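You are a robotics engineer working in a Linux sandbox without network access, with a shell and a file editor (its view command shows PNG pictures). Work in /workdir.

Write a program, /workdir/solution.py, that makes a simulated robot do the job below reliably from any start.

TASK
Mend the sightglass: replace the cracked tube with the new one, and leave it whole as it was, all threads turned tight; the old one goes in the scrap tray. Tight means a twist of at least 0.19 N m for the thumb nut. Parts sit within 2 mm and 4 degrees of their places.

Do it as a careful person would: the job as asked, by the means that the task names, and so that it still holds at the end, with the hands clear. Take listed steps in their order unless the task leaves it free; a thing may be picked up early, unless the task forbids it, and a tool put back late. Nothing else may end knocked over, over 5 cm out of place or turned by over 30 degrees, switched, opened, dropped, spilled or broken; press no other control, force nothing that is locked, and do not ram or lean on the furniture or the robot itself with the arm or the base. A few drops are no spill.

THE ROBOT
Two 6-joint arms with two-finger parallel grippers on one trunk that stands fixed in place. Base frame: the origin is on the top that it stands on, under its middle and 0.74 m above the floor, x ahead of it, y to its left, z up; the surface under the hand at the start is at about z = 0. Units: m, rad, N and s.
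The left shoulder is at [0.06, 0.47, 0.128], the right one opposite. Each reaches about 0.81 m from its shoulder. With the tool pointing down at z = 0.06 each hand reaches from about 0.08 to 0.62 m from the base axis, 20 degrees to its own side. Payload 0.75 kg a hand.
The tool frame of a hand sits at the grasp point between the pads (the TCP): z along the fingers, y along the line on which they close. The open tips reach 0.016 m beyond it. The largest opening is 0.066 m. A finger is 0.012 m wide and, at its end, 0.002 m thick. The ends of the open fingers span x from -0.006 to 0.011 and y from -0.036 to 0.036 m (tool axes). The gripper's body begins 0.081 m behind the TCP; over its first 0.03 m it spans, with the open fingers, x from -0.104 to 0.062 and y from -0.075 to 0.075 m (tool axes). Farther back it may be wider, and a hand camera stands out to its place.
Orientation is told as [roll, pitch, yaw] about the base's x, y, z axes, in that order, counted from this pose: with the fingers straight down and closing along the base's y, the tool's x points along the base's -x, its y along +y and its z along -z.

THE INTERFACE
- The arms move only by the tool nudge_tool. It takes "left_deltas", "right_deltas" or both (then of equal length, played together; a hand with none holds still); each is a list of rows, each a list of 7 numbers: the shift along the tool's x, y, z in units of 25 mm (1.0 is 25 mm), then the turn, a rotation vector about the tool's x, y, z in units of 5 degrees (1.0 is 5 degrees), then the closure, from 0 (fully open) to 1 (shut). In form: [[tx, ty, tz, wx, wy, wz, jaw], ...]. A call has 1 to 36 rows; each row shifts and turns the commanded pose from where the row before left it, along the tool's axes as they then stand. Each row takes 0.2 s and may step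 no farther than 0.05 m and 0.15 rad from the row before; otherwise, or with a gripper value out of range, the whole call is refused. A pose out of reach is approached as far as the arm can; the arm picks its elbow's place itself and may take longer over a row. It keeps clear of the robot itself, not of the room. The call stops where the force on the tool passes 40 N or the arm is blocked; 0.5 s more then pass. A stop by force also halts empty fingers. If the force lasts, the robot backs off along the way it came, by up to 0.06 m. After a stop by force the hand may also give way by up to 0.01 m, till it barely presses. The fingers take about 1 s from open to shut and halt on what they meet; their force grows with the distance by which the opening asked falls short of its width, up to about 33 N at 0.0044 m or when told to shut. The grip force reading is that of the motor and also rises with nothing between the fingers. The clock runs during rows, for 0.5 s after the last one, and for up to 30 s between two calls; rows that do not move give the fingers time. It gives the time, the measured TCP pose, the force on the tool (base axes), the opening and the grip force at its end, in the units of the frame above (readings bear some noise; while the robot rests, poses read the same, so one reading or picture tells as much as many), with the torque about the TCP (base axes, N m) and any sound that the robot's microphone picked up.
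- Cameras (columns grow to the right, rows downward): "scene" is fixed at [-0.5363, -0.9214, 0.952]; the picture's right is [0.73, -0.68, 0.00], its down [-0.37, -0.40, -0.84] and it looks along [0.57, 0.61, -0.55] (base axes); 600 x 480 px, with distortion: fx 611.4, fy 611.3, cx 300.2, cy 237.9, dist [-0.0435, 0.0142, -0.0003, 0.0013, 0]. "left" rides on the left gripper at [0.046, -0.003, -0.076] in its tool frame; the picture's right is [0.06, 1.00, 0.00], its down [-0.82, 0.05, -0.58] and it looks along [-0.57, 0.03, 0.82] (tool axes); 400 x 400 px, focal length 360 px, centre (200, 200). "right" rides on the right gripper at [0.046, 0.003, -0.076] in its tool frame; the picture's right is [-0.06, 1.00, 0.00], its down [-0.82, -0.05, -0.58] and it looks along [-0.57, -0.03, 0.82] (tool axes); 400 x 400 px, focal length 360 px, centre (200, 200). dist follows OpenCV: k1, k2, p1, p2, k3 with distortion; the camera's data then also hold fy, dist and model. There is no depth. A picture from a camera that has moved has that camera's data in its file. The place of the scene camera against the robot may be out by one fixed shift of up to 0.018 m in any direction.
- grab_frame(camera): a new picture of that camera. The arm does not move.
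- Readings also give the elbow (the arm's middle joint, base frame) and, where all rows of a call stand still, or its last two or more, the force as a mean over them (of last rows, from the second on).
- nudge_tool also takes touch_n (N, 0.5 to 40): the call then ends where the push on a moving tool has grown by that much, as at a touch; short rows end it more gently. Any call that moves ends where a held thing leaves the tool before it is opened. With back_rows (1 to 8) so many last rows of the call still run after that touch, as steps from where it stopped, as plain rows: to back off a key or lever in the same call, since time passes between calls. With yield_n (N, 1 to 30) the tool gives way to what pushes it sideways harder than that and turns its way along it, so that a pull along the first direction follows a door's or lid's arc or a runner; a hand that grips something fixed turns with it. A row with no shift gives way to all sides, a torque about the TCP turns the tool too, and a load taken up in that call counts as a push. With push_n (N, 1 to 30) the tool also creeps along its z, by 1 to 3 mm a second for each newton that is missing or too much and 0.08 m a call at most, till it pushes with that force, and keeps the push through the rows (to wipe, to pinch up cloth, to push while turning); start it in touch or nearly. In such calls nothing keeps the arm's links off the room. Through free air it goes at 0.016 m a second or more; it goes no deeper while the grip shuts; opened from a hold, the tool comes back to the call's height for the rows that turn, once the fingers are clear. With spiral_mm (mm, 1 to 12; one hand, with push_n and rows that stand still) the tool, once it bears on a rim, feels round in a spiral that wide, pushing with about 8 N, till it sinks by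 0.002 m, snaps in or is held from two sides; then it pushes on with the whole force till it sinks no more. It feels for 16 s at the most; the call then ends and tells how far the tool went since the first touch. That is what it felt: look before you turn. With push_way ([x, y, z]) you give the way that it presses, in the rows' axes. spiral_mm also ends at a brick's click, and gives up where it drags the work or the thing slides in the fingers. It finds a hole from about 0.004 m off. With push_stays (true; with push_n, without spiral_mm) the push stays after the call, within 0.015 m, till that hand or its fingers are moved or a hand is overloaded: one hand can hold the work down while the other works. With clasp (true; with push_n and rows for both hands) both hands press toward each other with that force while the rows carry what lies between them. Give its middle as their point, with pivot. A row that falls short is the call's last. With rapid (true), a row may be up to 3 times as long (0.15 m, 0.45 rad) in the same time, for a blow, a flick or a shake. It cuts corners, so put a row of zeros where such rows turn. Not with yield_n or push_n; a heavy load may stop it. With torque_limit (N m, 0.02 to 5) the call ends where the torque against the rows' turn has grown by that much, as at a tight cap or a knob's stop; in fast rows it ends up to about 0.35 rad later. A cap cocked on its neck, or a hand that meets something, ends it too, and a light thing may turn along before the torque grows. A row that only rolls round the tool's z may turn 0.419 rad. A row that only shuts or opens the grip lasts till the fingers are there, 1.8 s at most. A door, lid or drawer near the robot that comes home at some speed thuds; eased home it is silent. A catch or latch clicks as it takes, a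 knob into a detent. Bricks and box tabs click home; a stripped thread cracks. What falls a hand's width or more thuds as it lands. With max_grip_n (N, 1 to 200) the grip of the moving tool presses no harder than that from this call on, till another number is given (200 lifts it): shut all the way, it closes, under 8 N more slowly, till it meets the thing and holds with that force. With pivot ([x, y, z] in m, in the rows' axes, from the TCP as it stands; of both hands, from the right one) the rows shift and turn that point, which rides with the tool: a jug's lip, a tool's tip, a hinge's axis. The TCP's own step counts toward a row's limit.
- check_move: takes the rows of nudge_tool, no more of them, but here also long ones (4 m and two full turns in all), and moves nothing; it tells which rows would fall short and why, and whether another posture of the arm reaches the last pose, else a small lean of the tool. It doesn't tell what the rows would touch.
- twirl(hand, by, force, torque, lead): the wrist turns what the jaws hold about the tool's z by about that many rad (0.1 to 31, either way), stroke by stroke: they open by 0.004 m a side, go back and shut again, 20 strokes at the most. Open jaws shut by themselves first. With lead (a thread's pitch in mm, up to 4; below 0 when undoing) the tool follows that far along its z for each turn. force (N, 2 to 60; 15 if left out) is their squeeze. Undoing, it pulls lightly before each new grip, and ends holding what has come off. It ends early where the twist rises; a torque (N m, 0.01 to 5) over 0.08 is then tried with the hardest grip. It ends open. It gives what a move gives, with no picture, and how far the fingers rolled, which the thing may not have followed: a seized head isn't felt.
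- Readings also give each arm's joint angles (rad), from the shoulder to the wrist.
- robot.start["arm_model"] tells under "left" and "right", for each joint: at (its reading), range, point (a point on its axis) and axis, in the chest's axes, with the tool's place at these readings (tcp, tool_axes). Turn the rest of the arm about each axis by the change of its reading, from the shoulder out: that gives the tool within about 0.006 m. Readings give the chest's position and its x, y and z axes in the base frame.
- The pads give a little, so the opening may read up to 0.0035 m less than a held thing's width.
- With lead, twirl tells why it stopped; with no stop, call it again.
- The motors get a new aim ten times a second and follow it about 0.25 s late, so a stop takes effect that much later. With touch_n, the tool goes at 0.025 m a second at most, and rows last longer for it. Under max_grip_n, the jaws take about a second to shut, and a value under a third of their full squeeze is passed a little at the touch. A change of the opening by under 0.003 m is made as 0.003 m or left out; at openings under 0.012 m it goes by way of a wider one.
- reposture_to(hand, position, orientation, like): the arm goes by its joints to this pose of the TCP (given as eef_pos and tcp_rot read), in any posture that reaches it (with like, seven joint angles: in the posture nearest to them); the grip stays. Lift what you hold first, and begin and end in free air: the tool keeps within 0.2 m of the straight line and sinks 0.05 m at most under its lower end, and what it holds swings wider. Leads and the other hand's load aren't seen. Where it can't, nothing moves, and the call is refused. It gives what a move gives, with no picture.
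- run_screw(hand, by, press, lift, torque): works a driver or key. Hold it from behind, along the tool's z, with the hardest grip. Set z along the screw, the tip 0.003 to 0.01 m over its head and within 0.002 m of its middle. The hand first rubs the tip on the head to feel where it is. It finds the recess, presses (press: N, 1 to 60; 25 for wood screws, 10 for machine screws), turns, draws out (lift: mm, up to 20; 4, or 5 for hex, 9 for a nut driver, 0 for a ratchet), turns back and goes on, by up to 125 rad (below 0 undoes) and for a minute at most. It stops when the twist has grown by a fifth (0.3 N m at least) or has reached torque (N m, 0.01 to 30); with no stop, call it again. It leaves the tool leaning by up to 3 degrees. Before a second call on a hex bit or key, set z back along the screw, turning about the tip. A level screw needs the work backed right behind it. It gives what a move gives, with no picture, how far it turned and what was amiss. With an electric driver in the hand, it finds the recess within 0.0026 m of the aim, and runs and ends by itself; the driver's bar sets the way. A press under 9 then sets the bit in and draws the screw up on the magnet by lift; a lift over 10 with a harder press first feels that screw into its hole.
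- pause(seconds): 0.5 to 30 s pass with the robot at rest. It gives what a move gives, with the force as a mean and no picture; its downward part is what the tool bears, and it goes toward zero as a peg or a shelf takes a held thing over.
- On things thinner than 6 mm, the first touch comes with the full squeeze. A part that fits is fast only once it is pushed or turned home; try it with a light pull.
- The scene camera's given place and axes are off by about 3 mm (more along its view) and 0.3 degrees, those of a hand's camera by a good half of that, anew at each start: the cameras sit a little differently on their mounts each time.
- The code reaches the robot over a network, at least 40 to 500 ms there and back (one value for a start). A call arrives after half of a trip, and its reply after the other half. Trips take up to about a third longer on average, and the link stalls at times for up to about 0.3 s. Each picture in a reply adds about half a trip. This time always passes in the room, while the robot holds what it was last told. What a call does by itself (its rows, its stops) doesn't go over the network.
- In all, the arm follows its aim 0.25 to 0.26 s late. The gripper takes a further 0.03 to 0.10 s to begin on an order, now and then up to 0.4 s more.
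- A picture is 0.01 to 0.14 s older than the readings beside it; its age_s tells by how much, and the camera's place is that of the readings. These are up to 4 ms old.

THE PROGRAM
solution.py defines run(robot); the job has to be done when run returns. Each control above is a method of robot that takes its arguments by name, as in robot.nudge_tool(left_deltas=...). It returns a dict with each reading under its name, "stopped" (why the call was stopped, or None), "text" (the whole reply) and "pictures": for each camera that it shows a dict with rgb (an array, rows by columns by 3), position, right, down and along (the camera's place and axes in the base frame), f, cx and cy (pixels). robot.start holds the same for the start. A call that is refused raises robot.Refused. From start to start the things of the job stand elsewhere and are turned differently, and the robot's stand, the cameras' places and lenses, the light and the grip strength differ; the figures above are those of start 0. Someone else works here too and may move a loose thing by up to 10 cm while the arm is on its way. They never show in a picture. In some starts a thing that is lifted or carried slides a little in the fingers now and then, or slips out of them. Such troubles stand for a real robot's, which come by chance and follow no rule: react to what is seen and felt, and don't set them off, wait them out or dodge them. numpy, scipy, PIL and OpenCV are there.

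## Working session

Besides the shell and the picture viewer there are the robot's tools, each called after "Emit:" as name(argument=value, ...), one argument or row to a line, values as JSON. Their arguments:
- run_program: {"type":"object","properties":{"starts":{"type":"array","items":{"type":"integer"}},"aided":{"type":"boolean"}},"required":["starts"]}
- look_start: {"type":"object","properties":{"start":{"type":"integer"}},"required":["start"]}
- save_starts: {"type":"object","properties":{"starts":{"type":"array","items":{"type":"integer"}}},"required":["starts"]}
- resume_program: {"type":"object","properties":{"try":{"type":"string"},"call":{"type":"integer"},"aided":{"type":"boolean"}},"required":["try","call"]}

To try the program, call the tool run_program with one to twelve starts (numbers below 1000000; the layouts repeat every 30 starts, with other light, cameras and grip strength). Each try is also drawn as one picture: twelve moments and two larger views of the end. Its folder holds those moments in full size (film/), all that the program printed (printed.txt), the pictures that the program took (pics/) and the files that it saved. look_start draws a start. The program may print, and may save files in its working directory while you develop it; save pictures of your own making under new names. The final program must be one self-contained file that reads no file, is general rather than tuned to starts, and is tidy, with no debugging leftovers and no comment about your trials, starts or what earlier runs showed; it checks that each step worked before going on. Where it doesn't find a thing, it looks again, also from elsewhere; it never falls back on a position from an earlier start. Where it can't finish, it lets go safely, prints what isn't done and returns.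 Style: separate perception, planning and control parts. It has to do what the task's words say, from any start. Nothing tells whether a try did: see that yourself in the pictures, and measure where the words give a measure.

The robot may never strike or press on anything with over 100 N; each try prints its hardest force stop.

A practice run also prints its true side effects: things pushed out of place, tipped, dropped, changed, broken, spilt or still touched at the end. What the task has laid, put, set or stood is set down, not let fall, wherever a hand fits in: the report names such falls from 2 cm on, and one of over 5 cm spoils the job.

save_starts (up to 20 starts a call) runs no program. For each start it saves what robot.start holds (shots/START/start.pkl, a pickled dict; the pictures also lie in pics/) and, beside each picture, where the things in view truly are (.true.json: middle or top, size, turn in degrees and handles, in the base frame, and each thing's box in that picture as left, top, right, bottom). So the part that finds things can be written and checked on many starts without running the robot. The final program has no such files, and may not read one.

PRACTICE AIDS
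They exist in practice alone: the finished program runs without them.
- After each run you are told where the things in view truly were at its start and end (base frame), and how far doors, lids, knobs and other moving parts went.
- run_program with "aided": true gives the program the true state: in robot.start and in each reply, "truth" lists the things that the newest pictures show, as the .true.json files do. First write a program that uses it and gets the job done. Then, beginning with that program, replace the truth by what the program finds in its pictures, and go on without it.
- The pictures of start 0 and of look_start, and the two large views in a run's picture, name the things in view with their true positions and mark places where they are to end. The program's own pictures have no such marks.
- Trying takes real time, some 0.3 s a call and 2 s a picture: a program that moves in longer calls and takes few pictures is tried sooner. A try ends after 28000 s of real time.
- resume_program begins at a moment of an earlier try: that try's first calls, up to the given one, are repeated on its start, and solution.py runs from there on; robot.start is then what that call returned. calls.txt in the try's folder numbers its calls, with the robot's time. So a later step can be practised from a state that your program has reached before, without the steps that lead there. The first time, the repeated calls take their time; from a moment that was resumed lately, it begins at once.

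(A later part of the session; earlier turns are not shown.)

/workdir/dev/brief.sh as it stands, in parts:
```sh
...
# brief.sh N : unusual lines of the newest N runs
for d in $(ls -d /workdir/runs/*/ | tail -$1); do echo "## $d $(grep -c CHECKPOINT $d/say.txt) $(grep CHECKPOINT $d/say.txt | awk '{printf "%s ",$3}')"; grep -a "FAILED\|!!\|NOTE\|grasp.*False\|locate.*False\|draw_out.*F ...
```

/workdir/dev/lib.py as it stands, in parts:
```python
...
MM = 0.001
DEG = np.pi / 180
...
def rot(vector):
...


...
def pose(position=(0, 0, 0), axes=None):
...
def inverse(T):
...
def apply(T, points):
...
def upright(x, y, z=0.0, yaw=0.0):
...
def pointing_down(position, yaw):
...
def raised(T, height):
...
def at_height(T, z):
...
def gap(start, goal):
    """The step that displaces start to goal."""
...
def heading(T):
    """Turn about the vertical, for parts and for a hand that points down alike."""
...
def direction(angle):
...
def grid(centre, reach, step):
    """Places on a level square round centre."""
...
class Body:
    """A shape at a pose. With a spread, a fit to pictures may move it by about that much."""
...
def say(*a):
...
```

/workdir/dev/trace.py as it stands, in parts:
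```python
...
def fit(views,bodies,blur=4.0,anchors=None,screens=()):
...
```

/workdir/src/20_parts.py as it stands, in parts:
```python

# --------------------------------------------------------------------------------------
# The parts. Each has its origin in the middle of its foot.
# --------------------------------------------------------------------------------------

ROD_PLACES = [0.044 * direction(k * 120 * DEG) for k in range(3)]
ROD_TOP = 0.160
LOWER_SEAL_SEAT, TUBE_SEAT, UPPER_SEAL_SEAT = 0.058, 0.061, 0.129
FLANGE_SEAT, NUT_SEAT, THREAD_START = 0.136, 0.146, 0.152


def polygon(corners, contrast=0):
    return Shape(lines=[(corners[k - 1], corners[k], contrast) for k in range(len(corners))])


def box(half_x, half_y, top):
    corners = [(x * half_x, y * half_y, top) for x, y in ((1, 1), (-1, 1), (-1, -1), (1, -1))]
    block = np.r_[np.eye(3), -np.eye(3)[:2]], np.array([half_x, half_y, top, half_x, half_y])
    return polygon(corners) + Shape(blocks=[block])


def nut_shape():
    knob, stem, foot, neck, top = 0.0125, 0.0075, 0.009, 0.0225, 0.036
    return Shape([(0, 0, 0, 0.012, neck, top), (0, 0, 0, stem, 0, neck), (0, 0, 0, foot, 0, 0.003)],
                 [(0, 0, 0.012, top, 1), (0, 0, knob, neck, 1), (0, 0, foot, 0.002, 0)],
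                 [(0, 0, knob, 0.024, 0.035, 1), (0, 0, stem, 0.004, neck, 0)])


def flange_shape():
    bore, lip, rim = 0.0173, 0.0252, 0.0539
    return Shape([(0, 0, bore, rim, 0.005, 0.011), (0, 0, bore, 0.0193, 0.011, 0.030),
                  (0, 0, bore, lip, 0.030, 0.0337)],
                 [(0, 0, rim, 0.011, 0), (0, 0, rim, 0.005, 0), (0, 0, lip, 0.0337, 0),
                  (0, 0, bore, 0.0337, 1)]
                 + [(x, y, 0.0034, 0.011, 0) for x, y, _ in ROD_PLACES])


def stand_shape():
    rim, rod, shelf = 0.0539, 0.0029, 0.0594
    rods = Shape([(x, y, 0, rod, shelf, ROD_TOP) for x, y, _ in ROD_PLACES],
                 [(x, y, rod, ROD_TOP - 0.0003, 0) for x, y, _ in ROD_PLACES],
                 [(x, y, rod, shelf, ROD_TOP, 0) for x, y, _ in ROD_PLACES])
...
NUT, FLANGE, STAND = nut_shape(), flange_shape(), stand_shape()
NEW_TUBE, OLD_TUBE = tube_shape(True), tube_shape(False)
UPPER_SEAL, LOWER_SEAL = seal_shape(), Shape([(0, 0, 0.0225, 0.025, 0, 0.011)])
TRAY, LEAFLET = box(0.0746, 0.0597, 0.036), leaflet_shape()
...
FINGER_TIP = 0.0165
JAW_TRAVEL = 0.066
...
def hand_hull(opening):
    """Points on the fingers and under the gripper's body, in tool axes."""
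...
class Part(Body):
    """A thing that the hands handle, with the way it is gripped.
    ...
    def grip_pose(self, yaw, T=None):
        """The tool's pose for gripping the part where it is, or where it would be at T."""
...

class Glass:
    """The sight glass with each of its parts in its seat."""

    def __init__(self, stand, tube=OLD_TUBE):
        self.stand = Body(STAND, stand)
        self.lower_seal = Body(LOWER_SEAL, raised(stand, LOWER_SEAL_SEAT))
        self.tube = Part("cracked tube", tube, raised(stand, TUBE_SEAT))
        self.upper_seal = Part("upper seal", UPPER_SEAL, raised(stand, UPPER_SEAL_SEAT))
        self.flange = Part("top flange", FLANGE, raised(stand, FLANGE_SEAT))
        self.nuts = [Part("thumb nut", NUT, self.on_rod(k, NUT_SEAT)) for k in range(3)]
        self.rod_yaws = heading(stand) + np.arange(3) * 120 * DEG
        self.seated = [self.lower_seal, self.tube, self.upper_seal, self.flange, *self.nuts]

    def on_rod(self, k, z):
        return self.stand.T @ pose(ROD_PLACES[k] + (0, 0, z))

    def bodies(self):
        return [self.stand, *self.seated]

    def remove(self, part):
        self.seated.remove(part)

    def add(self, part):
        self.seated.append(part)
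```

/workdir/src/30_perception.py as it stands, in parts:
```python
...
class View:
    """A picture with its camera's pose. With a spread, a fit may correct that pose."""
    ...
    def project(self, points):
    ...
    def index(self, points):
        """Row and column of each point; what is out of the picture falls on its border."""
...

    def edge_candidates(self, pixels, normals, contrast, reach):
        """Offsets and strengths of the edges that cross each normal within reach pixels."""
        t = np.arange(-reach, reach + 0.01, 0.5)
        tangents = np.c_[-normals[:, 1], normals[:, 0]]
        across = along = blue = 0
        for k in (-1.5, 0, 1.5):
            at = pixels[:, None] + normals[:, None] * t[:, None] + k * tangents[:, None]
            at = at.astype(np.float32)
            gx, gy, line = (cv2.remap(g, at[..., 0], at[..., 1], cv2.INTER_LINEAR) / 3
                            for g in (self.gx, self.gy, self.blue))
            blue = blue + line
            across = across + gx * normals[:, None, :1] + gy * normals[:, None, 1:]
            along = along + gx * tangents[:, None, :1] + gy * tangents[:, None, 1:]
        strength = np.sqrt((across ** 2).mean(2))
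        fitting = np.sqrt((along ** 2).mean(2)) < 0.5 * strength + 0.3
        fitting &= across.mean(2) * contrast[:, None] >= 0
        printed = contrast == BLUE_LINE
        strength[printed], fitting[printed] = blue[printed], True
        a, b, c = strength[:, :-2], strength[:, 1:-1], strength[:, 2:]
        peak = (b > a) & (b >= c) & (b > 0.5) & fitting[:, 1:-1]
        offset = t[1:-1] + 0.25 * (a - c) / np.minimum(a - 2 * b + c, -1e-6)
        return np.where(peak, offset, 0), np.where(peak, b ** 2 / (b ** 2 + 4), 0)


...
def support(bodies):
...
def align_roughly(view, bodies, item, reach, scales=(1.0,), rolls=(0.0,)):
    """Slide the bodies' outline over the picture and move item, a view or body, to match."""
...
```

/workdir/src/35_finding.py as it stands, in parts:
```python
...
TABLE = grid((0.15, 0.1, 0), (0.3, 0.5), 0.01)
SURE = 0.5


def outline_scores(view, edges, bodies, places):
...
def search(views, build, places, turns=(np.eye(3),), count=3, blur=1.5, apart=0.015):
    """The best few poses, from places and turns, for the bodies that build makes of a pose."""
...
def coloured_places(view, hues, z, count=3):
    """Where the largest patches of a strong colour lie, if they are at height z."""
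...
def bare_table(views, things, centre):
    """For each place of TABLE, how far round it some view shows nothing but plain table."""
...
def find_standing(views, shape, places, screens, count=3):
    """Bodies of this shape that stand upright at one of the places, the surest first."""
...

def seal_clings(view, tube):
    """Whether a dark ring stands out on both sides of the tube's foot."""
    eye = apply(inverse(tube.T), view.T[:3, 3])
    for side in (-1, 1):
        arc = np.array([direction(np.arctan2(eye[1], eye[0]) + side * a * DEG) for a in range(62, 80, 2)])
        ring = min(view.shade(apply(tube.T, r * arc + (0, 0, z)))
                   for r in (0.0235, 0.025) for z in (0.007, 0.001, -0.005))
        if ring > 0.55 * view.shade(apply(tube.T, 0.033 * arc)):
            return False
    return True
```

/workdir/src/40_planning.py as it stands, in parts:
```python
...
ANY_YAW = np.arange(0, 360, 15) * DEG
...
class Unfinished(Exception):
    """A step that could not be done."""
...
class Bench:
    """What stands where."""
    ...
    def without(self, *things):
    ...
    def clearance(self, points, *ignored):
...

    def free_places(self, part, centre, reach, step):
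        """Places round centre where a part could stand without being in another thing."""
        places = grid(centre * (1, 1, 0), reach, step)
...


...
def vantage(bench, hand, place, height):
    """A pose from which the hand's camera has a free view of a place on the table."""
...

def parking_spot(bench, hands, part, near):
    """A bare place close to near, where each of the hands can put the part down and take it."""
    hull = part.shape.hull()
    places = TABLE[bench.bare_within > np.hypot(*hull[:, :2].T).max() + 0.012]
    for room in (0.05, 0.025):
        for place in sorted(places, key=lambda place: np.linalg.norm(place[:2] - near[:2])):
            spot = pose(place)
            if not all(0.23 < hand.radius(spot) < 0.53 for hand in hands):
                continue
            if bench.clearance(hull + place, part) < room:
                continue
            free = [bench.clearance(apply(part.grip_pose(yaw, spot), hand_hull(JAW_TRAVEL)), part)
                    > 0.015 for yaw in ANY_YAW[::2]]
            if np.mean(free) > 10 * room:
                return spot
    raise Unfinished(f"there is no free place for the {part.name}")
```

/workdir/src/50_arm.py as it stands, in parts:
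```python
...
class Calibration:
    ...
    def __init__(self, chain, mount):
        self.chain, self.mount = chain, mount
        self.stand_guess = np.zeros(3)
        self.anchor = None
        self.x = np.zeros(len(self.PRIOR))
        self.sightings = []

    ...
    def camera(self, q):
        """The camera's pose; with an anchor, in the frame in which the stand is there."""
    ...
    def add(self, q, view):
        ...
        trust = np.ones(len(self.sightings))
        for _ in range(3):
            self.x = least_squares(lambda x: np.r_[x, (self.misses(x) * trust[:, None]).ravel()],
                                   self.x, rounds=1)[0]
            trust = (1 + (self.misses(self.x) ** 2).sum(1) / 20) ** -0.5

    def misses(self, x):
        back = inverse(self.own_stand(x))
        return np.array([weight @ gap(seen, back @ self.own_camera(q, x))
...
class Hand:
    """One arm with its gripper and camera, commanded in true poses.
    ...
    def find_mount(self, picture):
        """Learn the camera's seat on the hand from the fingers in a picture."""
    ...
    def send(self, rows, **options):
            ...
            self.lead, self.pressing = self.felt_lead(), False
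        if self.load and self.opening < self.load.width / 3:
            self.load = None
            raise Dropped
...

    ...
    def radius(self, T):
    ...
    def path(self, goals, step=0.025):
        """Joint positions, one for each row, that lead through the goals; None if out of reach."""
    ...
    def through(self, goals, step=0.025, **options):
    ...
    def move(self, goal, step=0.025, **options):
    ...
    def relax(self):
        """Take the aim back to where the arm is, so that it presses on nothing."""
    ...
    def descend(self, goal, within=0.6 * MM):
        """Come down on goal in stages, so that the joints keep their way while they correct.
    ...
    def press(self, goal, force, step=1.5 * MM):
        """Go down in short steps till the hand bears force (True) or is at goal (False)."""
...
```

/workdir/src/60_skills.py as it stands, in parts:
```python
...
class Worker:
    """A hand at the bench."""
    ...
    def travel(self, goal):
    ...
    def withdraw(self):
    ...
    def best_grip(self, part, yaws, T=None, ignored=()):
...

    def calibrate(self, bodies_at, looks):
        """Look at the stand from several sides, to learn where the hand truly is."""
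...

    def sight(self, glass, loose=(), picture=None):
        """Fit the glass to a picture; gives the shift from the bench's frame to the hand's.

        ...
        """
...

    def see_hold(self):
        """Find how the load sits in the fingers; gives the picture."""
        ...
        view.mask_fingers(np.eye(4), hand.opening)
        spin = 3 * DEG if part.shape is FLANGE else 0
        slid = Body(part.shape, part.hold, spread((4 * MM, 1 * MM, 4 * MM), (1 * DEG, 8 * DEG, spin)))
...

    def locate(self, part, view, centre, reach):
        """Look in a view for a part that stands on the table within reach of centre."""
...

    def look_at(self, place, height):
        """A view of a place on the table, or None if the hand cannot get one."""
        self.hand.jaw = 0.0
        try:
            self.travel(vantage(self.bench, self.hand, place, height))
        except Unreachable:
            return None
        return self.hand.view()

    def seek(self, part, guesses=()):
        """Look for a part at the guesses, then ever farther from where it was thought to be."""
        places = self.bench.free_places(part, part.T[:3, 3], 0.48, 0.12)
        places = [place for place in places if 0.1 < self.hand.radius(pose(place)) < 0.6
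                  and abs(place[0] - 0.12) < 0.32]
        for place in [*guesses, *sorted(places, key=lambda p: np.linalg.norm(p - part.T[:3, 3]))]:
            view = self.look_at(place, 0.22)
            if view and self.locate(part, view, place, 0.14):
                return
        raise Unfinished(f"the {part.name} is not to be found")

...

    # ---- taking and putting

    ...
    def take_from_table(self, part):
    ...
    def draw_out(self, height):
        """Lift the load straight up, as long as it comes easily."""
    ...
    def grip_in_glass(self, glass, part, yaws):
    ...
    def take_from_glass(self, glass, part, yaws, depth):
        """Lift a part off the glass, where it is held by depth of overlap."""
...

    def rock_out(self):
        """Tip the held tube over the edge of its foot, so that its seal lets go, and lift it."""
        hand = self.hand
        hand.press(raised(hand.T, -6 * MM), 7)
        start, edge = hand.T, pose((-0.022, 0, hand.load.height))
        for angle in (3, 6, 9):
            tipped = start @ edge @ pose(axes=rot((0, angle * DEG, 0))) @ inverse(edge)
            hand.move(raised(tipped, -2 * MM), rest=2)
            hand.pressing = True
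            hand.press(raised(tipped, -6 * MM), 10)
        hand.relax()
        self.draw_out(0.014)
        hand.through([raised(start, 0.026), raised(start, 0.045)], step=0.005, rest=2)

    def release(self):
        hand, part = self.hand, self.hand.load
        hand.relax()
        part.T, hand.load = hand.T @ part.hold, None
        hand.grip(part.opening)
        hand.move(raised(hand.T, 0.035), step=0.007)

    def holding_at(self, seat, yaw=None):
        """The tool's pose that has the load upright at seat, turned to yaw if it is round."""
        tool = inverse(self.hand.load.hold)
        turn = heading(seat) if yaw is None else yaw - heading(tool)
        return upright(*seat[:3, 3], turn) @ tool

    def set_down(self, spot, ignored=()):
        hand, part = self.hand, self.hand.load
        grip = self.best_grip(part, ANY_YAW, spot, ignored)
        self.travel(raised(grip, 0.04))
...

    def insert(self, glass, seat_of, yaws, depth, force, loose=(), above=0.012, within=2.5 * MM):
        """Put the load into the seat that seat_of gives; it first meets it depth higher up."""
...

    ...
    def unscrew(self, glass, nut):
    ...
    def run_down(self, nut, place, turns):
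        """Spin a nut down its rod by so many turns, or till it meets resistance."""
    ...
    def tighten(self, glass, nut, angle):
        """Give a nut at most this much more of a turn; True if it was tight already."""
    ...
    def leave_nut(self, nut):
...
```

```bash
cd /workdir && cat > dev/ed.py <<'E'
def rep(f,a,b):
    s=open(f).read(); assert s.count(a)==1,(f,a,s.count(a)); open(f,'w').write(s.replace(a,b))
def between(f,a,b,new):
    s=open(f).read(); i=s.index(a); j=s.index(b,i) if b else len(s); open(f,'w').write(s[:i]+new+s[j:])
E
python3 - <<'E'
import sys; sys.path.insert(0,'dev')
from ed import *
# ---- perception
rep('src/30_perception.py','''    def edge_candidates(self''','''    def mask(self, body):
        outline = cv2.convexHull(self.project(apply(body.T, body.shape.hull())).astype(np.int32))
        cv2.fillConvexPoly(self.clear, outline, 0)
        cv2.polylines(self.clear, [outline], True, 0, 7)

    def edge_candidates(self''')
rep('src/35_finding.py','''def seal_clings''','''def glass_guesses(view):
    """Poses at which a view may show the sight glass, told by its amber tube."""
    places = [grid(place, 0.05, 0.004) for place in coloured_places(view, AMBER, 0.1)]
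    places = np.concatenate([np.zeros((0, 3)), *places])
    return [T for _, T in search([view], lambda T: Glass(T).bodies(), places, yaws(0, 360, 5), 2)]


def find_large(views, shape, places, turns, screens, blur):
    """The surest body of this shape at one of the places and turns, or None."""
    found = []
    for _, T in search(views, lambda T: [Body(shape, T)], places, turns, 5, blur, apart=0.04):
        body = Body(shape, T, spread((0.01, 0.01, MM), (0, 0, 3 * DEG)))
        fit(views, [body], 8.0, screens=screens)
        found.append(Body(shape, upright(*body.T[:2, 3], 0, heading(body.T))))
        found[-1].support = body.support * min(1, body.points / 40)
    best = max(found, key=lambda body: body.support, default=None)
    say('NOTE find_large', [(round(b.support, 2), b.T[:2, 3], round(heading(b.T) / DEG)) for b in found])
    return best if best and best.support > 0.45 else None


def find_leaflet(views, screens):
    places = grid((0.45, 0.2, 0), (0.2, 0.4), 0.008)
    return find_large(views, LEAFLET, places, yaws(-150, -29, 3), screens, 3.0)


def find_tray(views, screens):
    places = [grid(place, 0.08, 0.004) for view in views
              for place in coloured_places(view, RED, 0.02, 1)]
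    places = np.concatenate([np.zeros((0, 3)), *places])
    return find_large(views, TRAY, places, yaws(0, 180, 4), screens, 2.0)


def find_hold(view, part):
    """How a part sits in the fingers, between which it may have slid and swung."""
    pads = np.array([0, 0, FINGER_TIP / 2])

    def build(T):
        return [Body(part.shape, T @ pose(-pads) @ part.hold)]

    places = grid(0, (0.009, 0.012), MM)[:, [0, 2, 1]] + pads + (0, 0, 0.004)
    turns = [rot((0, angle * DEG, 0)) for angle in range(-20, 21, 2)]
    guesses = [build(T)[0] for _, T in search([view], build, places, turns, blur=2.0, apart=0.003)]
    unmoved = Body(part.shape, part.hold)
    for body in (unmoved, *guesses):
        slack = 1 if body is unmoved else 3
        body.spread = spread((slack * MM, MM, 0.8 * slack * MM),
                             (0.4 * DEG, 0.4 * slack * DEG, 3 * DEG * (part.shape is FLANGE)))
        fit([view], [body], 5.0)
    best = max(guesses, key=lambda body: body.support)
    say('  hold', part.name, 'unmoved %.2f best %.2f' % (unmoved.support, best.support), gap(part.hold, best.T) * np.r_[[1e3] * 3, [1 / DEG] * 3], 'NOTE slid' if best.support > unmoved.support + 0.04 else '')
    return best.T if best.support > unmoved.support + 0.04 else unmoved.T


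def seal_clings''')
rep('src/35_finding.py','SURE = 0.5\n','SURE = 0.5\nAMBER, RED = (18, 48), (-20, 15)\n')

# ---- planning
between('src/40_planning.py','def parking_spot',None,'''def parking_spot(bench, hands, part, near):
    """A bare place close to near, where each of the hands can put the part down and take it."""
    hull = part.shape.hull()
    places = TABLE[bench.bare_within > np.hypot(*hull[:, :2].T).max() + 0.012]
    for room, nearest, farthest in ((0.05, 0.23, 0.53), (0.03, 0.22, 0.55), (0.015, 0.2, 0.56)):
        for place in sorted(places, key=lambda place: np.linalg.norm(place[:2] - near[:2])):
            spot = pose(place)
            if not all(nearest < hand.radius(spot) < farthest for hand in hands):
                continue
            if bench.clearance(hull + place, part) < room:
                continue
            free = [bench.clearance(apply(part.grip_pose(yaw, spot), hand_hull(JAW_TRAVEL)), part)
                    > 0.015 for yaw in ANY_YAW[::2]]
            if np.mean(free) > 10 * room:
                return spot
    raise Unfinished(f"there is no free place for the {part.name}")
''')
rep('src/40_planning.py','''    def free_places(self''','''    def rule_out(self, spot):
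        """Put nothing at this spot any more."""
        self.bare_within[np.linalg.norm(TABLE[:, :2] - spot[:2, 3], axis=1) < 0.07] = 0

    def free_places(self''')

# ---- skills
f='src/60_skills.py'
between(f,'    def calibrate(self','    def sight(self','''    def calibrate(self, stand, tube, looks, enough):
        """Look at the glass from several sides, to learn where the hand truly is."""
        hand = self.hand
        calibration = hand.calibration
        calibration.restart(stand)
        for turn, z, back in looks:
            stand, first = calibration.stand(), not calibration.sightings
            yaw = hand.bearing(stand) + turn
            try:
                self.travel(pointing_down(stand[:3, 3] + (0, 0, z) - back * direction(yaw), yaw))
            except Unreachable:
                continue
            view = hand.view(spread=spread(0.015, 4 * DEG) if first else spread(0.004, 1.5 * DEG))
            bodies, expected = Glass(stand, tube).bodies(), view.T
            if first:
                scales, rolls = np.linspace(0.88, 1.12, 7), np.linspace(-0.12, 0.12, 7)
                align_roughly(view, bodies, view, 90, scales, rolls)
            else:
                align_roughly(view, bodies, view, 20)
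            fit([view], bodies, 5.0, {view: expected})
            if support(bodies) > SURE:
                calibration.add(hand.q, view)
            if len(calibration.sightings) == enough:
                break
        return len(calibration.sightings) > enough / 2

''')
between(f,'        spin = 3 * DEG if part.shape','    def locate(self','''        part.hold = find_hold(view, part)
        return picture

''')
between(f,'    def look_at(self','    def seek(self','''    def look_at(self, place, height):
        """A view of a place on the table, or None if the hand cannot get one."""
        self.hand.jaw = 0.0
        try:
            self.travel(vantage(self.bench, self.hand, place, height))
        except Unreachable:
            return None
        return self.hand.view()

    def roam(self, centre, height=0.22, step=0.12):
        """Views of the table with the places that they show, ever farther from centre."""
        places = grid(centre * (1, 1, 0), 4 * step, step)
        for place in sorted(places, key=lambda place: np.linalg.norm(place - centre)):
            if 0.1 < self.hand.radius(pose(place)) < 0.6 and abs(place[0] - 0.12) < 0.32:
                view = self.look_at(place, height)
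                if view:
                    yield view, place

''')
between(f,'    def seek(self','    # ---- taking and putting','''    def seek(self, part):
        for view, place in self.roam(part.T[:3, 3]):
            if self.locate(part, view, place, 0.14):
                return
        raise Unfinished(f"the {part.name} is not to be found")

    def trace(self, glass, part, seats):
        """Note where a part that slipped from the fingers has gone: to a seat or the table."""
        hand = self.hand
        lost = hand.T @ part.hold
        say('NOTE dropped', part.name, lost[:3, 3], [(t['centre'], t['tilt']) for t in self.hand.robot.truth or [] if t['name'][-4:] == part.name[-4:]])
        hand.grip(part.opening)
        hand.move(raised(hand.T, 0.02), step=0.007)
        part.T = upright(*lost[:2, 3], 0, heading(lost))
        seat = min(seats, key=lambda seat: np.linalg.norm(gap(lost, seat)[:2]), default=None)
        if seat is None or np.linalg.norm(gap(lost, seat)[:2]) > 0.1:
            return
        hand.jaw = 0.0
        self.travel(raised(self.best_grip(part, glass.rod_yaws, seat, glass.seated), 0.06))
        view = hand.view()
        body = Body(part.shape, seat, spread(3 * MM, (4 * DEG, 4 * DEG, 0)))
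        fit([view], [body], 8.0, screens=glass.bodies())
        if body.support > SURE:
            part.T = body.T
            glass.add(part)

''')
between(f,'    def rock_out(self','    def release(self','''    def rock_out(self):
        """Tip the held tube over the edge of its foot, so that its seal lets go, and lift it."""
        hand = self.hand
        hand.press(raised(hand.T, -6 * MM), 7)
        start, edge = hand.T, pose((-0.022, 0, hand.load.height))
        for angle in (3, 6, 9):
            tipped = start @ edge @ pose(axes=rot((0, angle * DEG, 0))) @ inverse(edge)
            hand.move(raised(tipped, -2 * MM), rest=2)
            hand.pressing = True
            hand.press(raised(tipped, -6 * MM), 10)
        hand.relax()
        self.draw_out(0.014)
        hand.through([raised(start, 0.026), raised(start, 0.045)], step=0.005, rest=2)

    def take_tube_out(self, glass, tube):
        """Lift a tube out of the glass and leave the lower seal behind."""
        yaws = glass.rod_yaws[:1]
        for _ in range(8):
            self.grip_in_glass(glass, tube, yaws)
            self.rock_out()
            if not seal_clings(self.hand.view(self.see_hold()), tube):
                return
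            say('NOTE cling')
            self.insert(glass, lambda: glass.seat(tube), yaws, 0.012, 10, above=0.03)
            self.release()
            tube.T = glass.seat(tube)
            glass.add(tube)
        raise Unfinished(f"the lower seal clings to the {tube.name}")

''')
between(f,'    def set_down(self','    def insert(self','''    def hover(self, spot, ignored=()):
        """Bring the load over a spot; gives the tool's pose for standing it there, and a view."""
        grip = self.best_grip(self.hand.load, ANY_YAW, spot, ignored)
        self.travel(raised(grip, 0.055))
        view = self.hand.view(self.see_hold())
        return self.holding_at(spot, heading(grip)), view

    def set_down(self, goal):
        """Lower the load till it stands, and let go; False if it does not come to stand at goal."""
        hand, part = self.hand, self.hand.load
        for height in (0.032, 0.005):
            rests = not hand.descend(raised(goal, height), 2 * MM)
            if rests:
                break
        if not (rests or hand.press(raised(goal, -0.012), 4)) or hand.T[2, 3] > goal[2, 3] + 0.016:
            hand.move(raised(goal, 0.055), step=0.007)
            return False
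        self.release()
        part.T = upright(*part.T[:2, 3], (goal @ part.hold)[2, 3], heading(part.T))
        return True

''')
rep(f,'''        for _ in range(3):
            self.grip_in_glass(glass, part, yaws)
            if self.draw_out(depth):
                return
            self.release()
''','''        for _ in range(3):
            self.grip_in_glass(glass, part, yaws)
            if self.draw_out(depth):
                return
            self.hand.press(raised(self.hand.T, -depth), 5)
            self.release()
''')
rep('src/50_arm.py','''        self.stand_guess = np.zeros(3)
        self.anchor = None
''','''        self.restart(np.eye(4))

    def restart(self, stand):
        self.stand_guess = np.r_[stand[:2, 3], heading(stand)]
        self.anchor = None
''')
rep('src/50_arm.py','''        if self.load and self.opening < self.load.width / 3:
''','''        if self.load and (self.opening < self.load.width / 3 or "left the tool" in reply["text"]):
''')
between('src/20_parts.py','class Glass:',None,'''class Glass:
    """The sight glass and the parts that sit in it."""

    SEATS = {OLD_TUBE: 0.061, NEW_TUBE: 0.061, UPPER_SEAL: 0.129, FLANGE: 0.136}

    def __init__(self, stand, tube=OLD_TUBE):
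        self.stand = Body(STAND, stand)
        self.lower_seal = Body(LOWER_SEAL, raised(stand, 0.058))
        self.tube = Part("cracked tube", tube, raised(stand, self.SEATS[tube]))
        self.upper_seal = Part("upper seal", UPPER_SEAL, raised(stand, self.SEATS[UPPER_SEAL]))
        self.flange = Part("top flange", FLANGE, raised(stand, self.SEATS[FLANGE]))
        self.nuts = [Part("thumb nut", NUT, stand @ pose(place + (0, 0, NUT_SEAT)))
                     for place in ROD_PLACES]
        self.rod_yaws = heading(stand) + np.arange(3) * 120 * DEG
        self.seated = [self.tube, self.upper_seal, self.flange, *self.nuts]

    def seat(self, part):
        """Where a part belongs; for a nut, where it meets the thread of its rod."""
        if part.shape is NUT:
            return self.stand.T @ pose(ROD_PLACES[self.nuts.index(part)] + (0, 0, THREAD_START))
        return raised(self.stand.T, self.SEATS[part.shape])

    def bodies(self):
        return [self.stand, self.lower_seal, *self.seated]

    def remove(self, part):
        self.seated.remove(part)

    def add(self, part):
        self.seated.append(part)
''')
between('src/20_parts.py','ROD_TOP = 0.160','\n\ndef polygon','NUT_SEAT, THREAD_START, ROD_TOP = 0.146, 0.152, 0.160\n')
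rep(f,"def trace(self, glass, part, seats):","def trace(self, glass, part):")
rep(f,'''        seat = min(seats, key=lambda seat: np.linalg.norm(gap(lost, seat)[:2]), default=None)
        if seat is None or np.linalg.norm(gap(lost, seat)[:2]) > 0.1:
''','''        seat = glass.seat(part)
        if np.linalg.norm(gap(lost, seat)[:2]) > 0.06 or self.hand.side == "right":
''')
open('src/70_job.py','w').write('''

# --------------------------------------------------------------------------------------
# The job
# --------------------------------------------------------------------------------------

class Job:
    """The left hand takes the glass apart and rebuilds it; the right one scraps the old tube."""

    # Looks at the glass: turn of the hand, its height, and how far back it stands.
    NEAR_LOOKS = [(0.6, 0.29, 0.05), (1.4, 0.25, 0.035), (0.6, 0.22, 0.02), (-0.3, 0.27, 0.045),
                  (-1.2, 0.24, 0.03), (0.0, 0.215, 0.015), (1.0, 0.27, 0.06), (-0.7, 0.25, 0.05)]
    FAR_LOOKS = [(0.0, 0.28, 0.14), (0.5, 0.24, 0.12), (-0.5, 0.24, 0.12), (0.0, 0.2, 0.11),
                 (0.9, 0.24, 0.11), (0.25, 0.26, 0.19), (-0.25, 0.22, 0.18), (-0.9, 0.24, 0.11)]

    def __init__(self, robot):
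        self.robot = robot
        hands = Hand(robot, "left"), Hand(robot, "right")
        self.bench = Bench(hands)
        self.left, self.right = (Worker(hand, self.bench) for hand in hands)
        self.glass = self.old_tube = self.new_tube = self.tray = self.relay = None

    def steps(self):
        return [self.find_glass, self.survey_bench, self.take_nuts_off, self.take_flange_off,
                self.take_seal_off, self.take_tube_out, self.put_tube_in, self.put_seal_on,
                self.put_flange_on, self.put_nuts_on, self.tighten_nuts, self.scrap_tube]

    # ---- finding things

    def scene(self):
        """A view from the fixed camera, brought into line with the glass once that is known."""
        view = View(self.robot.grab_frame(camera="scene")["pictures"]["scene"],
                    spread=spread(0.012, 0.3 * DEG))
        if self.glass:
            expected, bodies = view.T, self.glass.bodies()
            align_roughly(view, bodies, view, 25)
            fit([view], bodies, 2.0, {view: expected})
        view.spread = None
        return view

    def overviews(self, bearings=(-125, -70, -15), radius=0.13):
        """Views of the table from high above the left arm's base."""
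        hand = self.left.hand
        for bearing in np.array(bearings) * DEG:
            place = hand.chain.points[0] * (1, 1, 0) + radius * direction(bearing) + (0, 0, 0.31)
            self.left.travel(pointing_down(place, bearing))
            yield hand.view()

    def first_views(self):
        yield self.scene()
        self.left.withdraw()
        yield self.scene()
        yield from self.overviews((-70, -100, -45), 0.22)

    def find_glass(self):
        for worker in (self.left, self.right):
            worker.hand.find_mount(self.robot.start["pictures"][worker.hand.side])
        if self.right.hand.T[1, 3] > -0.35:
            self.right.withdraw()
        calibration = self.left.hand.calibration
        for view in self.first_views():
            for guess in glass_guesses(view):
                if self.left.calibrate(guess, OLD_TUBE, self.NEAR_LOOKS, 6):
                    calibration.anchor = calibration.stand()
                    self.glass = Glass(calibration.anchor)
                    self.old_tube = self.glass.tube
                    self.bench.things += self.glass.bodies()
                    return
                calibration.restart(guess)
        raise Unfinished("the sight glass is not to be found")

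    def survey_bench(self):
        bench, left = self.bench, self.left
        scenes, views = [self.scene()], list(self.overviews())
        scenes.append(self.scene())
        for find in (find_leaflet, find_tray):
            found = find([scenes[-1], *views], bench.things)
            found = found or find([self.scene(), *self.overviews((-40, -90), 0.2)], bench.things)
            bench.things += [found] if found else []
        self.tray = next((thing for thing in bench.things if thing.shape is TRAY), None)
        say('NOTE things', [(t.T[:2, 3] - self.glass.stand.T[:2, 3], round(heading(t.T) / DEG)) for t in bench.things[-2:]], [(np.subtract(t.get('centre') or t['top'], [u for u in self.robot.start['truth'] if u['name'] == 'top flange'][0]['centre'])[:2], t['yaw']) for t in self.robot.start.get('truth', []) if t['name'] in ('leaflet', 'scrap tray')])
        middle = np.array([0.15, 0.25, 0])
        self.new_tube = tube = Part("new tube", NEW_TUBE, pose(middle))
        places = bench.free_places(tube, middle, (0.3, 0.35), 0.003)
        for guess in find_standing(views, NEW_TUBE, places, bench.things)[:1]:
            tube.T = guess.T if guess.support > 0.4 else tube.T
        left.seek(tube)
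        bench.things.append(tube)
        bench.bare_within = bare_table(scenes + views, bench.things, self.glass.stand.T[:3, 3])
        self.relay = Body(OLD_TUBE, self.relay_spot())
        bench.things.append(self.relay)

    # ---- moving parts

    def relay_spot(self):
        """A place for the old tube that both hands reach."""
        near = (self.tray or self.glass.stand).T[:3, 3]
        return parking_spot(self.bench, [self.left.hand, self.right.hand], self.old_tube, near)

    def fetch(self, worker, part):
        glass = self.glass
        if part not in glass.seated:
            worker.take_from_table(part)
        elif part.shape is NUT:
            worker.unscrew(glass, part)
        elif part.shape is FLANGE:
            worker.take_from_glass(glass, part, glass.rod_yaws, 0.021)
        elif part.shape is UPPER_SEAL:
            worker.take_from_glass(glass, part, ANY_YAW, 0.01)
        else:
            worker.take_tube_out(glass, part)

    def transfer(self, worker, part, put):
        """Fetch a part and put it somewhere; if it slips away, find it and begin again."""
        for _ in range(5):
            try:
                self.fetch(worker, part)
                return put()
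            except Dropped:
                worker.trace(self.glass, part)
        raise Unfinished(f"the {part.name} keeps slipping from the fingers")

    def park(self, part, spot=None):
        """Take a part out of the glass and stand it on the table."""
        bench, left = self.bench, self.left
        near = left.hand.chain.points[0] + 0.25 * direction(left.hand.bearing(self.glass.stand.T))

        def put():
            for _ in range(5):
                place = spot() if spot else parking_spot(bench, [left.hand], part, near)
                try:
                    if left.set_down(left.hover(place)[0]):
                        return
                except Unreachable:
                    pass
                say('NOTE ruled out', place[:2, 3])
                bench.rule_out(place)
            raise Unfinished(f"the {part.name} cannot be put down")

        self.transfer(left, part, put)

    def fit_in(self, part, yaws, depth, force, **options):
        """Put a part into its seat in the glass and let go of it."""
        glass, left = self.glass, self.left
        self.transfer(left, part, lambda: left.insert(glass, options.get("seat", lambda: glass.seat(part)), yaws, depth, force,
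                                                      **{k: v for k, v in options.items() if k != "seat"}))
        left.release()
        glass.add(part)

    # ---- the steps

    def take_nuts_off(self):
        for nut in self.glass.nuts:
            self.park(nut)

    def take_flange_off(self):
        self.park(self.glass.flange)

    def take_seal_off(self):
        self.park(self.glass.upper_seal)

    def take_tube_out(self):
        self.bench.things.remove(self.relay)
        self.park(self.old_tube, self.relay_spot)

    def put_tube_in(self):
        self.glass.tube = self.new_tube
        self.fit_in(self.new_tube, self.glass.rod_yaws, 0.008, 10, above=0.04)

    def put_seal_on(self):
        glass = self.glass
        self.fit_in(glass.upper_seal, ANY_YAW, 0.008, 5, loose=[glass.tube], above=0.025, within=3.5 * MM,
                    seat=lambda: pose(apply(glass.tube.T, (0, 0, 0.068))))

    def put_flange_on(self):
        glass = self.glass
        self.fit_in(glass.flange, glass.rod_yaws, 0.019, 5)
        glass.flange.T = glass.seat(glass.flange)

    def put_nuts_on(self):
        glass, left = self.glass, self.left
        for nut in glass.nuts:
            goal = self.transfer(left, nut, lambda: left.insert(glass, lambda: glass.seat(nut), ANY_YAW, 0.008, 9, within=4 * MM))
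            place = at_height(goal @ nut.hold, left.NUT_GRIP)[:3, 3]
            left.hand.load = None
            left.hand.relax()
            left.run_down(nut, place, 5.6)
            left.leave_nut(nut)
            nut.T = at_height(glass.seat(nut), NUT_SEAT)
            glass.add(nut)

    def tighten_nuts(self):
        glass, left = self.glass, self.left
        for _ in range(10):
            if all([left.tighten(glass, nut, 120 * DEG) for nut in glass.nuts]):
                left.withdraw()
                return
        raise Unfinished("the thumb nuts do not come tight")

    def find_tray_again(self):
        """Look for the tray with the right hand's camera."""
        bench = self.bench
        centre = self.tray.T[:3, 3] if self.tray else self.old_tube.T[:3, 3] - (0, 0.15, 0)
        bench.things = bench.without(self.tray)
        for view, _ in self.right.roam(centre, 0.26, 0.15):
            self.tray = find_tray([view], bench.things)
            if self.tray:
                bench.things.append(self.tray)
                return
        raise Unfinished("the scrap tray is not to be found")

    def put_in_tray(self):
        """Stand the held tube in the tray, or beside it if the tray is no longer where it was."""
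        right, tube = self.right, self.old_tube
        goal, view = right.hover(raised(self.tray.T, TRAY_FLOOR), [self.tray])
        tray = Body(TRAY, self.tray.T, spread((4 * MM, 4 * MM, MM), (0, 0, 2 * DEG)))
        view.mask(tube)
        fit([view], [tray], 8.0)
        if tray.support > 0.4 and right.set_down(goal):
            return
        say('NOTE tray gone')
        right.set_down(right.hover(self.relay.T)[0])

    def scrap_tube(self):
        glass, right, tube = self.glass, self.right, self.old_tube
        if not right.calibrate(glass.stand.T, NEW_TUBE, self.FAR_LOOKS, 4):
            raise Unfinished("the right hand does not find the sight glass")
        right.hand.calibration.anchor = glass.stand.T
        self.relay.T = tube.T
        for _ in range(4):
            self.find_tray_again()
            if np.all(np.abs((inverse(self.tray.T) @ tube.T)[:2, 3]) < 0.04):
                right.withdraw()
                return
            self.transfer(right, tube, self.put_in_tray)
        raise Unfinished("the cracked tube is not in the scrap tray")
''')
rep('src/20_parts.py','NUT_SEAT, THREAD_START, ROD_TOP = 0.146, 0.152, 0.160\n','NUT_SEAT, THREAD_START, ROD_TOP = 0.146, 0.152, 0.160\nTRAY_FLOOR = 0.004\n')
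E
sed -i 's/grep -a "FAILED/grep -av "NOTE find_large\\|NOTE things" $d\/say.txt | grep -a "FAILED/; s/False" $d\/say.txt/False"/' dev/brief.sh; cat dev/brief.sh; ./build.sh dev/trace.py /tmp/r.py
```

```text
#!/bin/bash
# brief.sh N : unusual lines of the newest N runs
for d in $(ls -d /workdir/runs/*/ | tail -$1); do echo "## $d $(grep -c CHECKPOINT $d/say.txt) $(grep CHECKPOINT $d/say.txt | awk '{printf "%s ",$3}')"; grep -av "NOTE find_large\|NOTE things" $d/say.txt | grep -a "FAILED\|!!\|NOTE\|grasp.*False\|locate.*False\|draw_out.*False" | cut -c1-${2:-220} | head -${3:-8}; done
```

Emit:
run_program(
  starts=[105,106,107,108],
  aided=true,
)

```text
start 105: the program ran to its end; ended at 913 s after 522 calls; force stops 0; side effects: none; picture: runs/045_start105/film.png
truly, at the start (base frame, m): rubber seal middle [0.17, 0.11, 0.063], turned -90.0 degrees; new tube middle [0.248, 0.438, 0.038], turned 176.0 degrees; top flange middle [0.17, 0.11, 0.152], turned -90.0 degrees; thumb nut middle [0.214, 0.11, 0.164], turned -90.0 degrees; thumb nut middle [0.148, 0.148, 0.164], turned -90.0 degrees; thumb nut middle [0.148, 0.072, 0.164], turned -90.0 degrees; cracked tube middle [0.17, 0.11, 0.099], turned -90.0 degrees; scrap tray top [0.086, -0.194, 0.004], turned -64.0 degrees; leaflet middle [0.437, 0.276, 0.133], turned -108.0 degrees
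truly, at the end (base frame, m): top flange middle [0.169, 0.11, 0.152], turned -90.0 degrees; thumb nut middle [0.086, 0.266, 0.018], turned -81.0 degrees; thumb nut middle [0.205, 0.291, 0.018], turned 20.0 degrees; thumb nut middle [-0.005, 0.166, 0.018], turned -19.0 degrees; cracked tube middle [0.089, -0.031, 0.038], turned -109.0 degrees; scrap tray top [0.086, -0.194, 0.004], turned -64.0 degrees; can bell middle [-0.1, 0.09, 0.015], turned -77.0 degrees; leaflet middle [0.437, 0.276, 0.133], turned -108.0 degrees

start 106: the program ran to its end; ended at 1237 s after 711 calls; force stops 0; side effects: none; picture: runs/045_start106/film.png
truly, at the start (base frame, m): rubber seal middle [0.17, 0.01, 0.063], turned -90.0 degrees; new tube middle [0.324, 0.223, 0.038], turned -162.0 degrees; top flange middle [0.17, 0.01, 0.152], turned -90.0 degrees; thumb nut middle [0.214, 0.01, 0.164], turned -90.0 degrees; thumb nut middle [0.148, 0.048, 0.164], turned -90.0 degrees; thumb nut middle [0.148, -0.028, 0.164], turned -90.0 degrees; cracked tube middle [0.17, 0.01, 0.099], turned -90.0 degrees; scrap tray top [0.135, -0.196, 0.004], turned -61.0 degrees; leaflet middle [0.478, 0.268, 0.133], turned -88.0 degrees; scrap tray middle [0.135, -0.196, 0.02], turned -61.0 degrees
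truly, at the end (base frame, m): rubber seal middle [0.17, 0.009, 0.064], turned -88.0 degrees; new tube middle [0.17, 0.009, 0.099], turned -163.0 degrees; top flange middle [0.17, 0.009, 0.152], turned -90.0 degrees; thumb nut middle [0.214, 0.01, 0.164], turned 156.0 degrees; thumb nut middle [0.148, 0.048, 0.164], turned 160.0 degrees; thumb nut middle [0.188, 0.248, 0.018], turned -17.0 degrees; cracked tube middle [0.313, -0.01, 0.038], turned -72.0 degrees; can bell middle [-0.1, -0.01, 0.015], turned -77.0 degrees; leaflet middle [0.478, 0.268, 0.133], turned -88.0 degrees; scrap tray middle [0.135, -0.196, 0.02], turned -61.0 degrees

start 107: the program ran to its end; ended at 1452 s after 934 calls; force stops 0; side effects: none; picture: runs/045_start107/film.png
truly, at the start (base frame, m): rubber seal middle [0.17, 0.11, 0.063], turned -90.0 degrees; new tube middle [0.189, 0.287, 0.038], turned -165.0 degrees; top flange middle [0.17, 0.11, 0.152], turned -90.0 degrees; thumb nut middle [0.214, 0.11, 0.164], turned -90.0 degrees; thumb nut middle [0.148, 0.148, 0.164], turned -90.0 degrees; thumb nut middle [0.148, 0.072, 0.164], turned -90.0 degrees; cracked tube middle [0.17, 0.11, 0.099], turned -90.0 degrees; scrap tray top [0.324, -0.083, 0.004], turned -74.0 degrees; leaflet middle [0.365, 0.287, 0.133], turned -84.0 degrees
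truly, at the end (base frame, m): rubber seal middle [0.169, 0.109, 0.063], turned -90.0 degrees; new tube middle [0.169, 0.109, 0.099], turned 179.0 degrees; rubber seal middle [0.169, 0.11, 0.134], turned 164.0 degrees; top flange middle [0.169, 0.111, 0.152], turned -90.0 degrees; thumb nut middle [0.214, 0.11, 0.164], turned -125.0 degrees; thumb nut middle [0.148, 0.148, 0.163], turned 90.0 degrees; thumb nut middle [0.148, 0.072, 0.164], turned 153.0 degrees; cracked tube middle [0.325, -0.081, 0.042], turned 59.0 degrees; scrap tray top [0.324, -0.083, 0.004], turned -74.0 degrees; leaflet middle [0.365, 0.287, 0.133], turned -84.0 degrees

start 108: the program ran to its end; ended at 1637 s after 854 calls; force stops 0; side effects: none; picture: runs/045_start108/film.png
truly, at the start (base frame, m): new tube middle [0.065, 0.303, 0.038], turned 127.0 degrees; top flange middle [0.12, 0.11, 0.152], turned -90.0 degrees; thumb nut middle [0.164, 0.11, 0.164], turned -90.0 degrees; thumb nut middle [0.098, 0.148, 0.164], turned -90.0 degrees; thumb nut middle [0.098, 0.072, 0.164], turned -90.0 degrees; cracked tube middle [0.12, 0.11, 0.099], turned -90.0 degrees; scrap tray top [0.261, -0.081, 0.004], turned -124.0 degrees; leaflet middle [0.375, 0.312, 0.133], turned -75.0 degrees
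truly, at the end (base frame, m): rubber seal middle [0.12, 0.11, 0.063], turned -91.0 degrees; new tube middle [0.12, 0.11, 0.099], turned 128.0 degrees; rubber seal middle [0.12, 0.11, 0.134], turned -90.0 degrees; top flange middle [0.12, 0.109, 0.152], turned -90.0 degrees; thumb nut middle [0.164, 0.11, 0.164], turned -57.0 degrees; thumb nut middle [0.098, 0.148, 0.164], turned -13.0 degrees; thumb nut middle [0.098, 0.072, 0.164], turned -29.0 degrees; cracked tube middle [0.261, -0.081, 0.042], turned -16.0 degrees; scrap tray top [0.261, -0.081, 0.004], turned -124.0 degrees; leaflet middle [0.375, 0.312, 0.133], turned -75.0 degrees
```

```bash
cd /workdir && dev/brief.sh 4; for d in $(ls -d runs/*/ | tail -4); do grep -a "NOTE find_large\|NOTE things" $d/say.txt | sed 's/np.float64//g; s/array//g' | cut -c1-260; done
```

```text
## /workdir/runs/045_start105/ 9 19 34 197 237 277 333 368 408 453 
[67]   hold thumb nut unmoved 0.50 best 0.75 [ -6.66  -0.94  -3.02  -0.13 -20.44   0.02] NOTE slid
[311] NOTE ruled out [ 0.15 -0.07]
[315]   hold cracked tube unmoved 0.78 best 0.83 [-0.1   0.07 -1.32 -0.21 -1.33  0.  ] NOTE slid
[457] locate ['thumb nut'] False t840 p [ 41.41 231.68 113.68] yaw15  w65.9 Fz-1 Tz0.00 TRUE [0.086, 0.264] foot 0.0 tilt 180
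[465] locate ['thumb nut'] False t848 p [ 76.73 263.32 110.97] yaw30  w65.9 Fz4 Tz-0.04 TRUE [0.086, 0.264] foot 0.0 tilt 180
[473] locate ['thumb nut'] False t857 p [ 79.28 265.82 112.24] yaw15  w65.9 Fz5 Tz0.02 TRUE [0.086, 0.264] foot 0.0 tilt 180
[481] locate ['thumb nut'] False t865 p [ 79.12 265.85 112.41] yaw15  w65.9 Fz5 Tz0.00 TRUE [0.086, 0.264] foot 0.0 tilt 180
[489] locate ['thumb nut'] False t873 p [ 79.34 264.83 112.31] yaw15  w65.9 Fz4 Tz-0.03 TRUE [0.086, 0.264] foot 0.0 tilt 180
## /workdir/runs/045_start106/ 9 22 53 219 261 300 360 396 429 497 
[37] locate ['new tube'] False t74 p [112.06 320.28 217.99] yaw-60  w65.9 Fz-1 Tz0.02 TRUE [0.324, 0.223] foot 0.0 tilt 0
[41] locate ['new tube'] False t78 p [108.66 197.4  221.76] yaw-60  w65.9 Fz-5 Tz-0.02 TRUE [0.324, 0.223] foot 0.0 tilt 0
[45] locate ['new tube'] False t83 p [ 31.93 325.51 221.24] yaw-90  w65.9 Fz3 Tz0.04 TRUE [0.324, 0.223] foot 0.0 tilt 0
[49] locate ['new tube'] False t88 p [ 82.32 408.02 220.38] yaw-30  w65.9 Fz1 Tz0.00 TRUE [0.324, 0.223] foot 0.0 tilt 0
[208]   hold thumb nut unmoved 0.70 best 0.74 [ -6.52  -1.34  -7.43  -0.13 -20.93   0.02] NOTE slid
[343]   hold cracked tube unmoved 0.76 best 0.82 [-0.    0.11 -1.07 -0.2  -1.13  0.  ] NOTE slid
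[629] locate ['thumb nut'] False t1130 p [189.99 196.65 113.15] yaw30  w65.4 Fz4 Tz0.00 TRUE [0.184, 0.254] foot 0.0 tilt 180
[637] locate ['thumb nut'] False t1139 p [177.42 243.65 111.97] yaw45  w65.4 Fz4 Tz-0.04 TRUE [0.184, 0.254] foot 0.0 tilt 180
## /workdir/runs/045_start107/ 12 19 34 205 242 279 329 361 392 431 594 872 934 
[315]   hold cracked tube unmoved 0.80 best 0.84 [ 0.1   0.04 -1.06 -0.13 -0.97  0.  ] NOTE slid
## /workdir/runs/045_start108/ 12 19 34 190 229 262 318 355 417 462 632 798 854 
[297]   hold cracked tube unmoved 0.78 best 0.84 [-0.17  0.09 -1.12 -0.13 -1.22  0.  ] NOTE slid
[30] NOTE find_large [((0.81), ([0.44, 0.27]), -108), ((0.63), ([0.4 , 0.17]), -108), ((0.57), ([0.42, 0.21]), -108), ((0.53), ([0.45, 0.32]), -108), ((0.49), ([0.38, 0.11]), -108)]
[30] NOTE find_large [((0.7), ([ 0.09, -0.2 ]), 117), ((0.0), ([0.71, 0.25]), 164), ((0.58), ([ 0.07, -0.16]), 115), ((0.0), ([0.61, 0.28]), 164), ((0.0), ([0.66, 0.27]), 164)]
[30] NOTE things [(([0.27, 0.16]), -108), (([-0.08, -0.31]), 117)] [(([-0.08, -0.3 ]), -64.0), (([0.27, 0.17]), -108.0)]
[33] NOTE find_large [((0.74), ([0.48, 0.26]), -89), ((0.57), ([0.48, 0.22]), -89), ((0.74), ([0.48, 0.27]), -87), ((0.57), ([0.48, 0.15]), -89), ((0.62), ([0.47, 0.37]), -88)]
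[33] NOTE find_large [((0.49), ([ 0.13, -0.2 ]), 117), ((0.0), ([0.65, 0.28]), 32), ((0.0), ([0.61, 0.26]), 32), ((0.32), ([ 0.11, -0.16]), 89), ((0.34), ([ 0.09, -0.21]), 24)]
[33] NOTE things [(([0.31, 0.25]), -89), (([-0.04, -0.21]), 117)] [(([-0.04, -0.21]), -61.0), (([0.31, 0.26]), -88.0), (([-0.04, -0.21]), -61.0)]
[30] NOTE find_large [((0.7), ([0.37, 0.27]), -84), ((0.59), ([0.36, 0.29]), -84), ((0.63), ([0.35, 0.39]), -84), ((0.62), ([0.38, 0.17]), -84), ((0.57), ([0.37, 0.25]), -84)]
[30] NOTE find_large [((0.69), ([ 0.32, -0.09]), 104), ((0.54), ([ 0.3 , -0.06]), 108), ((0.0), ([0.46, 0.34]), 84), ((0.0), ([0.54, 0.34]), 88), ((0.0), ([0.49, 0.2 ]), 0)]
[30] NOTE things [(([0.2 , 0.17]), -84), (([ 0.15, -0.2 ]), 104)] [(([ 0.15, -0.19]), -74.0), (([0.19, 0.18]), -84.0)]
[889] NOTE find_large [((0.64), ([ 0.32, -0.09]), 105), ((0.38), ([ 0.31, -0.04]), 101), ((0.44), ([ 0.33, -0.11]), 105), ((0.28), ([ 0.39, -0.01]), 6), ((0.38), ([ 0.29, -0.08]), 15)]
[932] NOTE find_large [((0.78), ([ 0.32, -0.09]), 105), ((0.41), ([ 0.31, -0.03]), 100), ((0.43), ([ 0.33, -0.13]), 105), ((0.27), ([ 0.38, -0.02]), 96), ((0.47), ([ 0.29, -0.09]), 105)]
[30] NOTE find_large [((0.74), ([0.37, 0.31]), -74), ((0.63), ([0.37, 0.32]), -74), ((0.57), ([0.34, 0.42]), -74), ((0.57), ([0.4 , 0.21]), -75), ((0.56), ([0.39, 0.25]), -75)]
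[30] NOTE find_large [((0.72), ([ 0.26, -0.08]), 56), ((0.66), ([0.3 , 0.39]), 105), ((0.7), ([0.31, 0.36]), 105), ((0.59), ([0.34, 0.3 ]), 14), ((0.64), ([0.33, 0.27]), 104)]
[30] NOTE things [(([0.25, 0.2 ]), -74), (([ 0.14, -0.19]), 56)] [(([ 0.14, -0.19]), -124.0), (([0.26, 0.2 ]), -75.0)]
[815] NOTE find_large [((0.74), ([ 0.26, -0.08]), 56), ((0.53), ([ 0.24, -0.1 ]), 56), ((0.42), ([ 0.28, -0.05]), 56), ((0.35), ([ 0.23, -0.06]), 57), ((0.34), ([ 0.3, -0.1]), 57)]
[852] NOTE find_large [((0.71), ([ 0.26, -0.08]), 56), ((0.51), ([ 0.25, -0.1 ]), 55), ((0.36), ([ 0.29, -0.04]), 57), ((0.46), ([ 0.24, -0.08]), 147), ((0.31), ([ 0.3, -0.1]), 56)]
```

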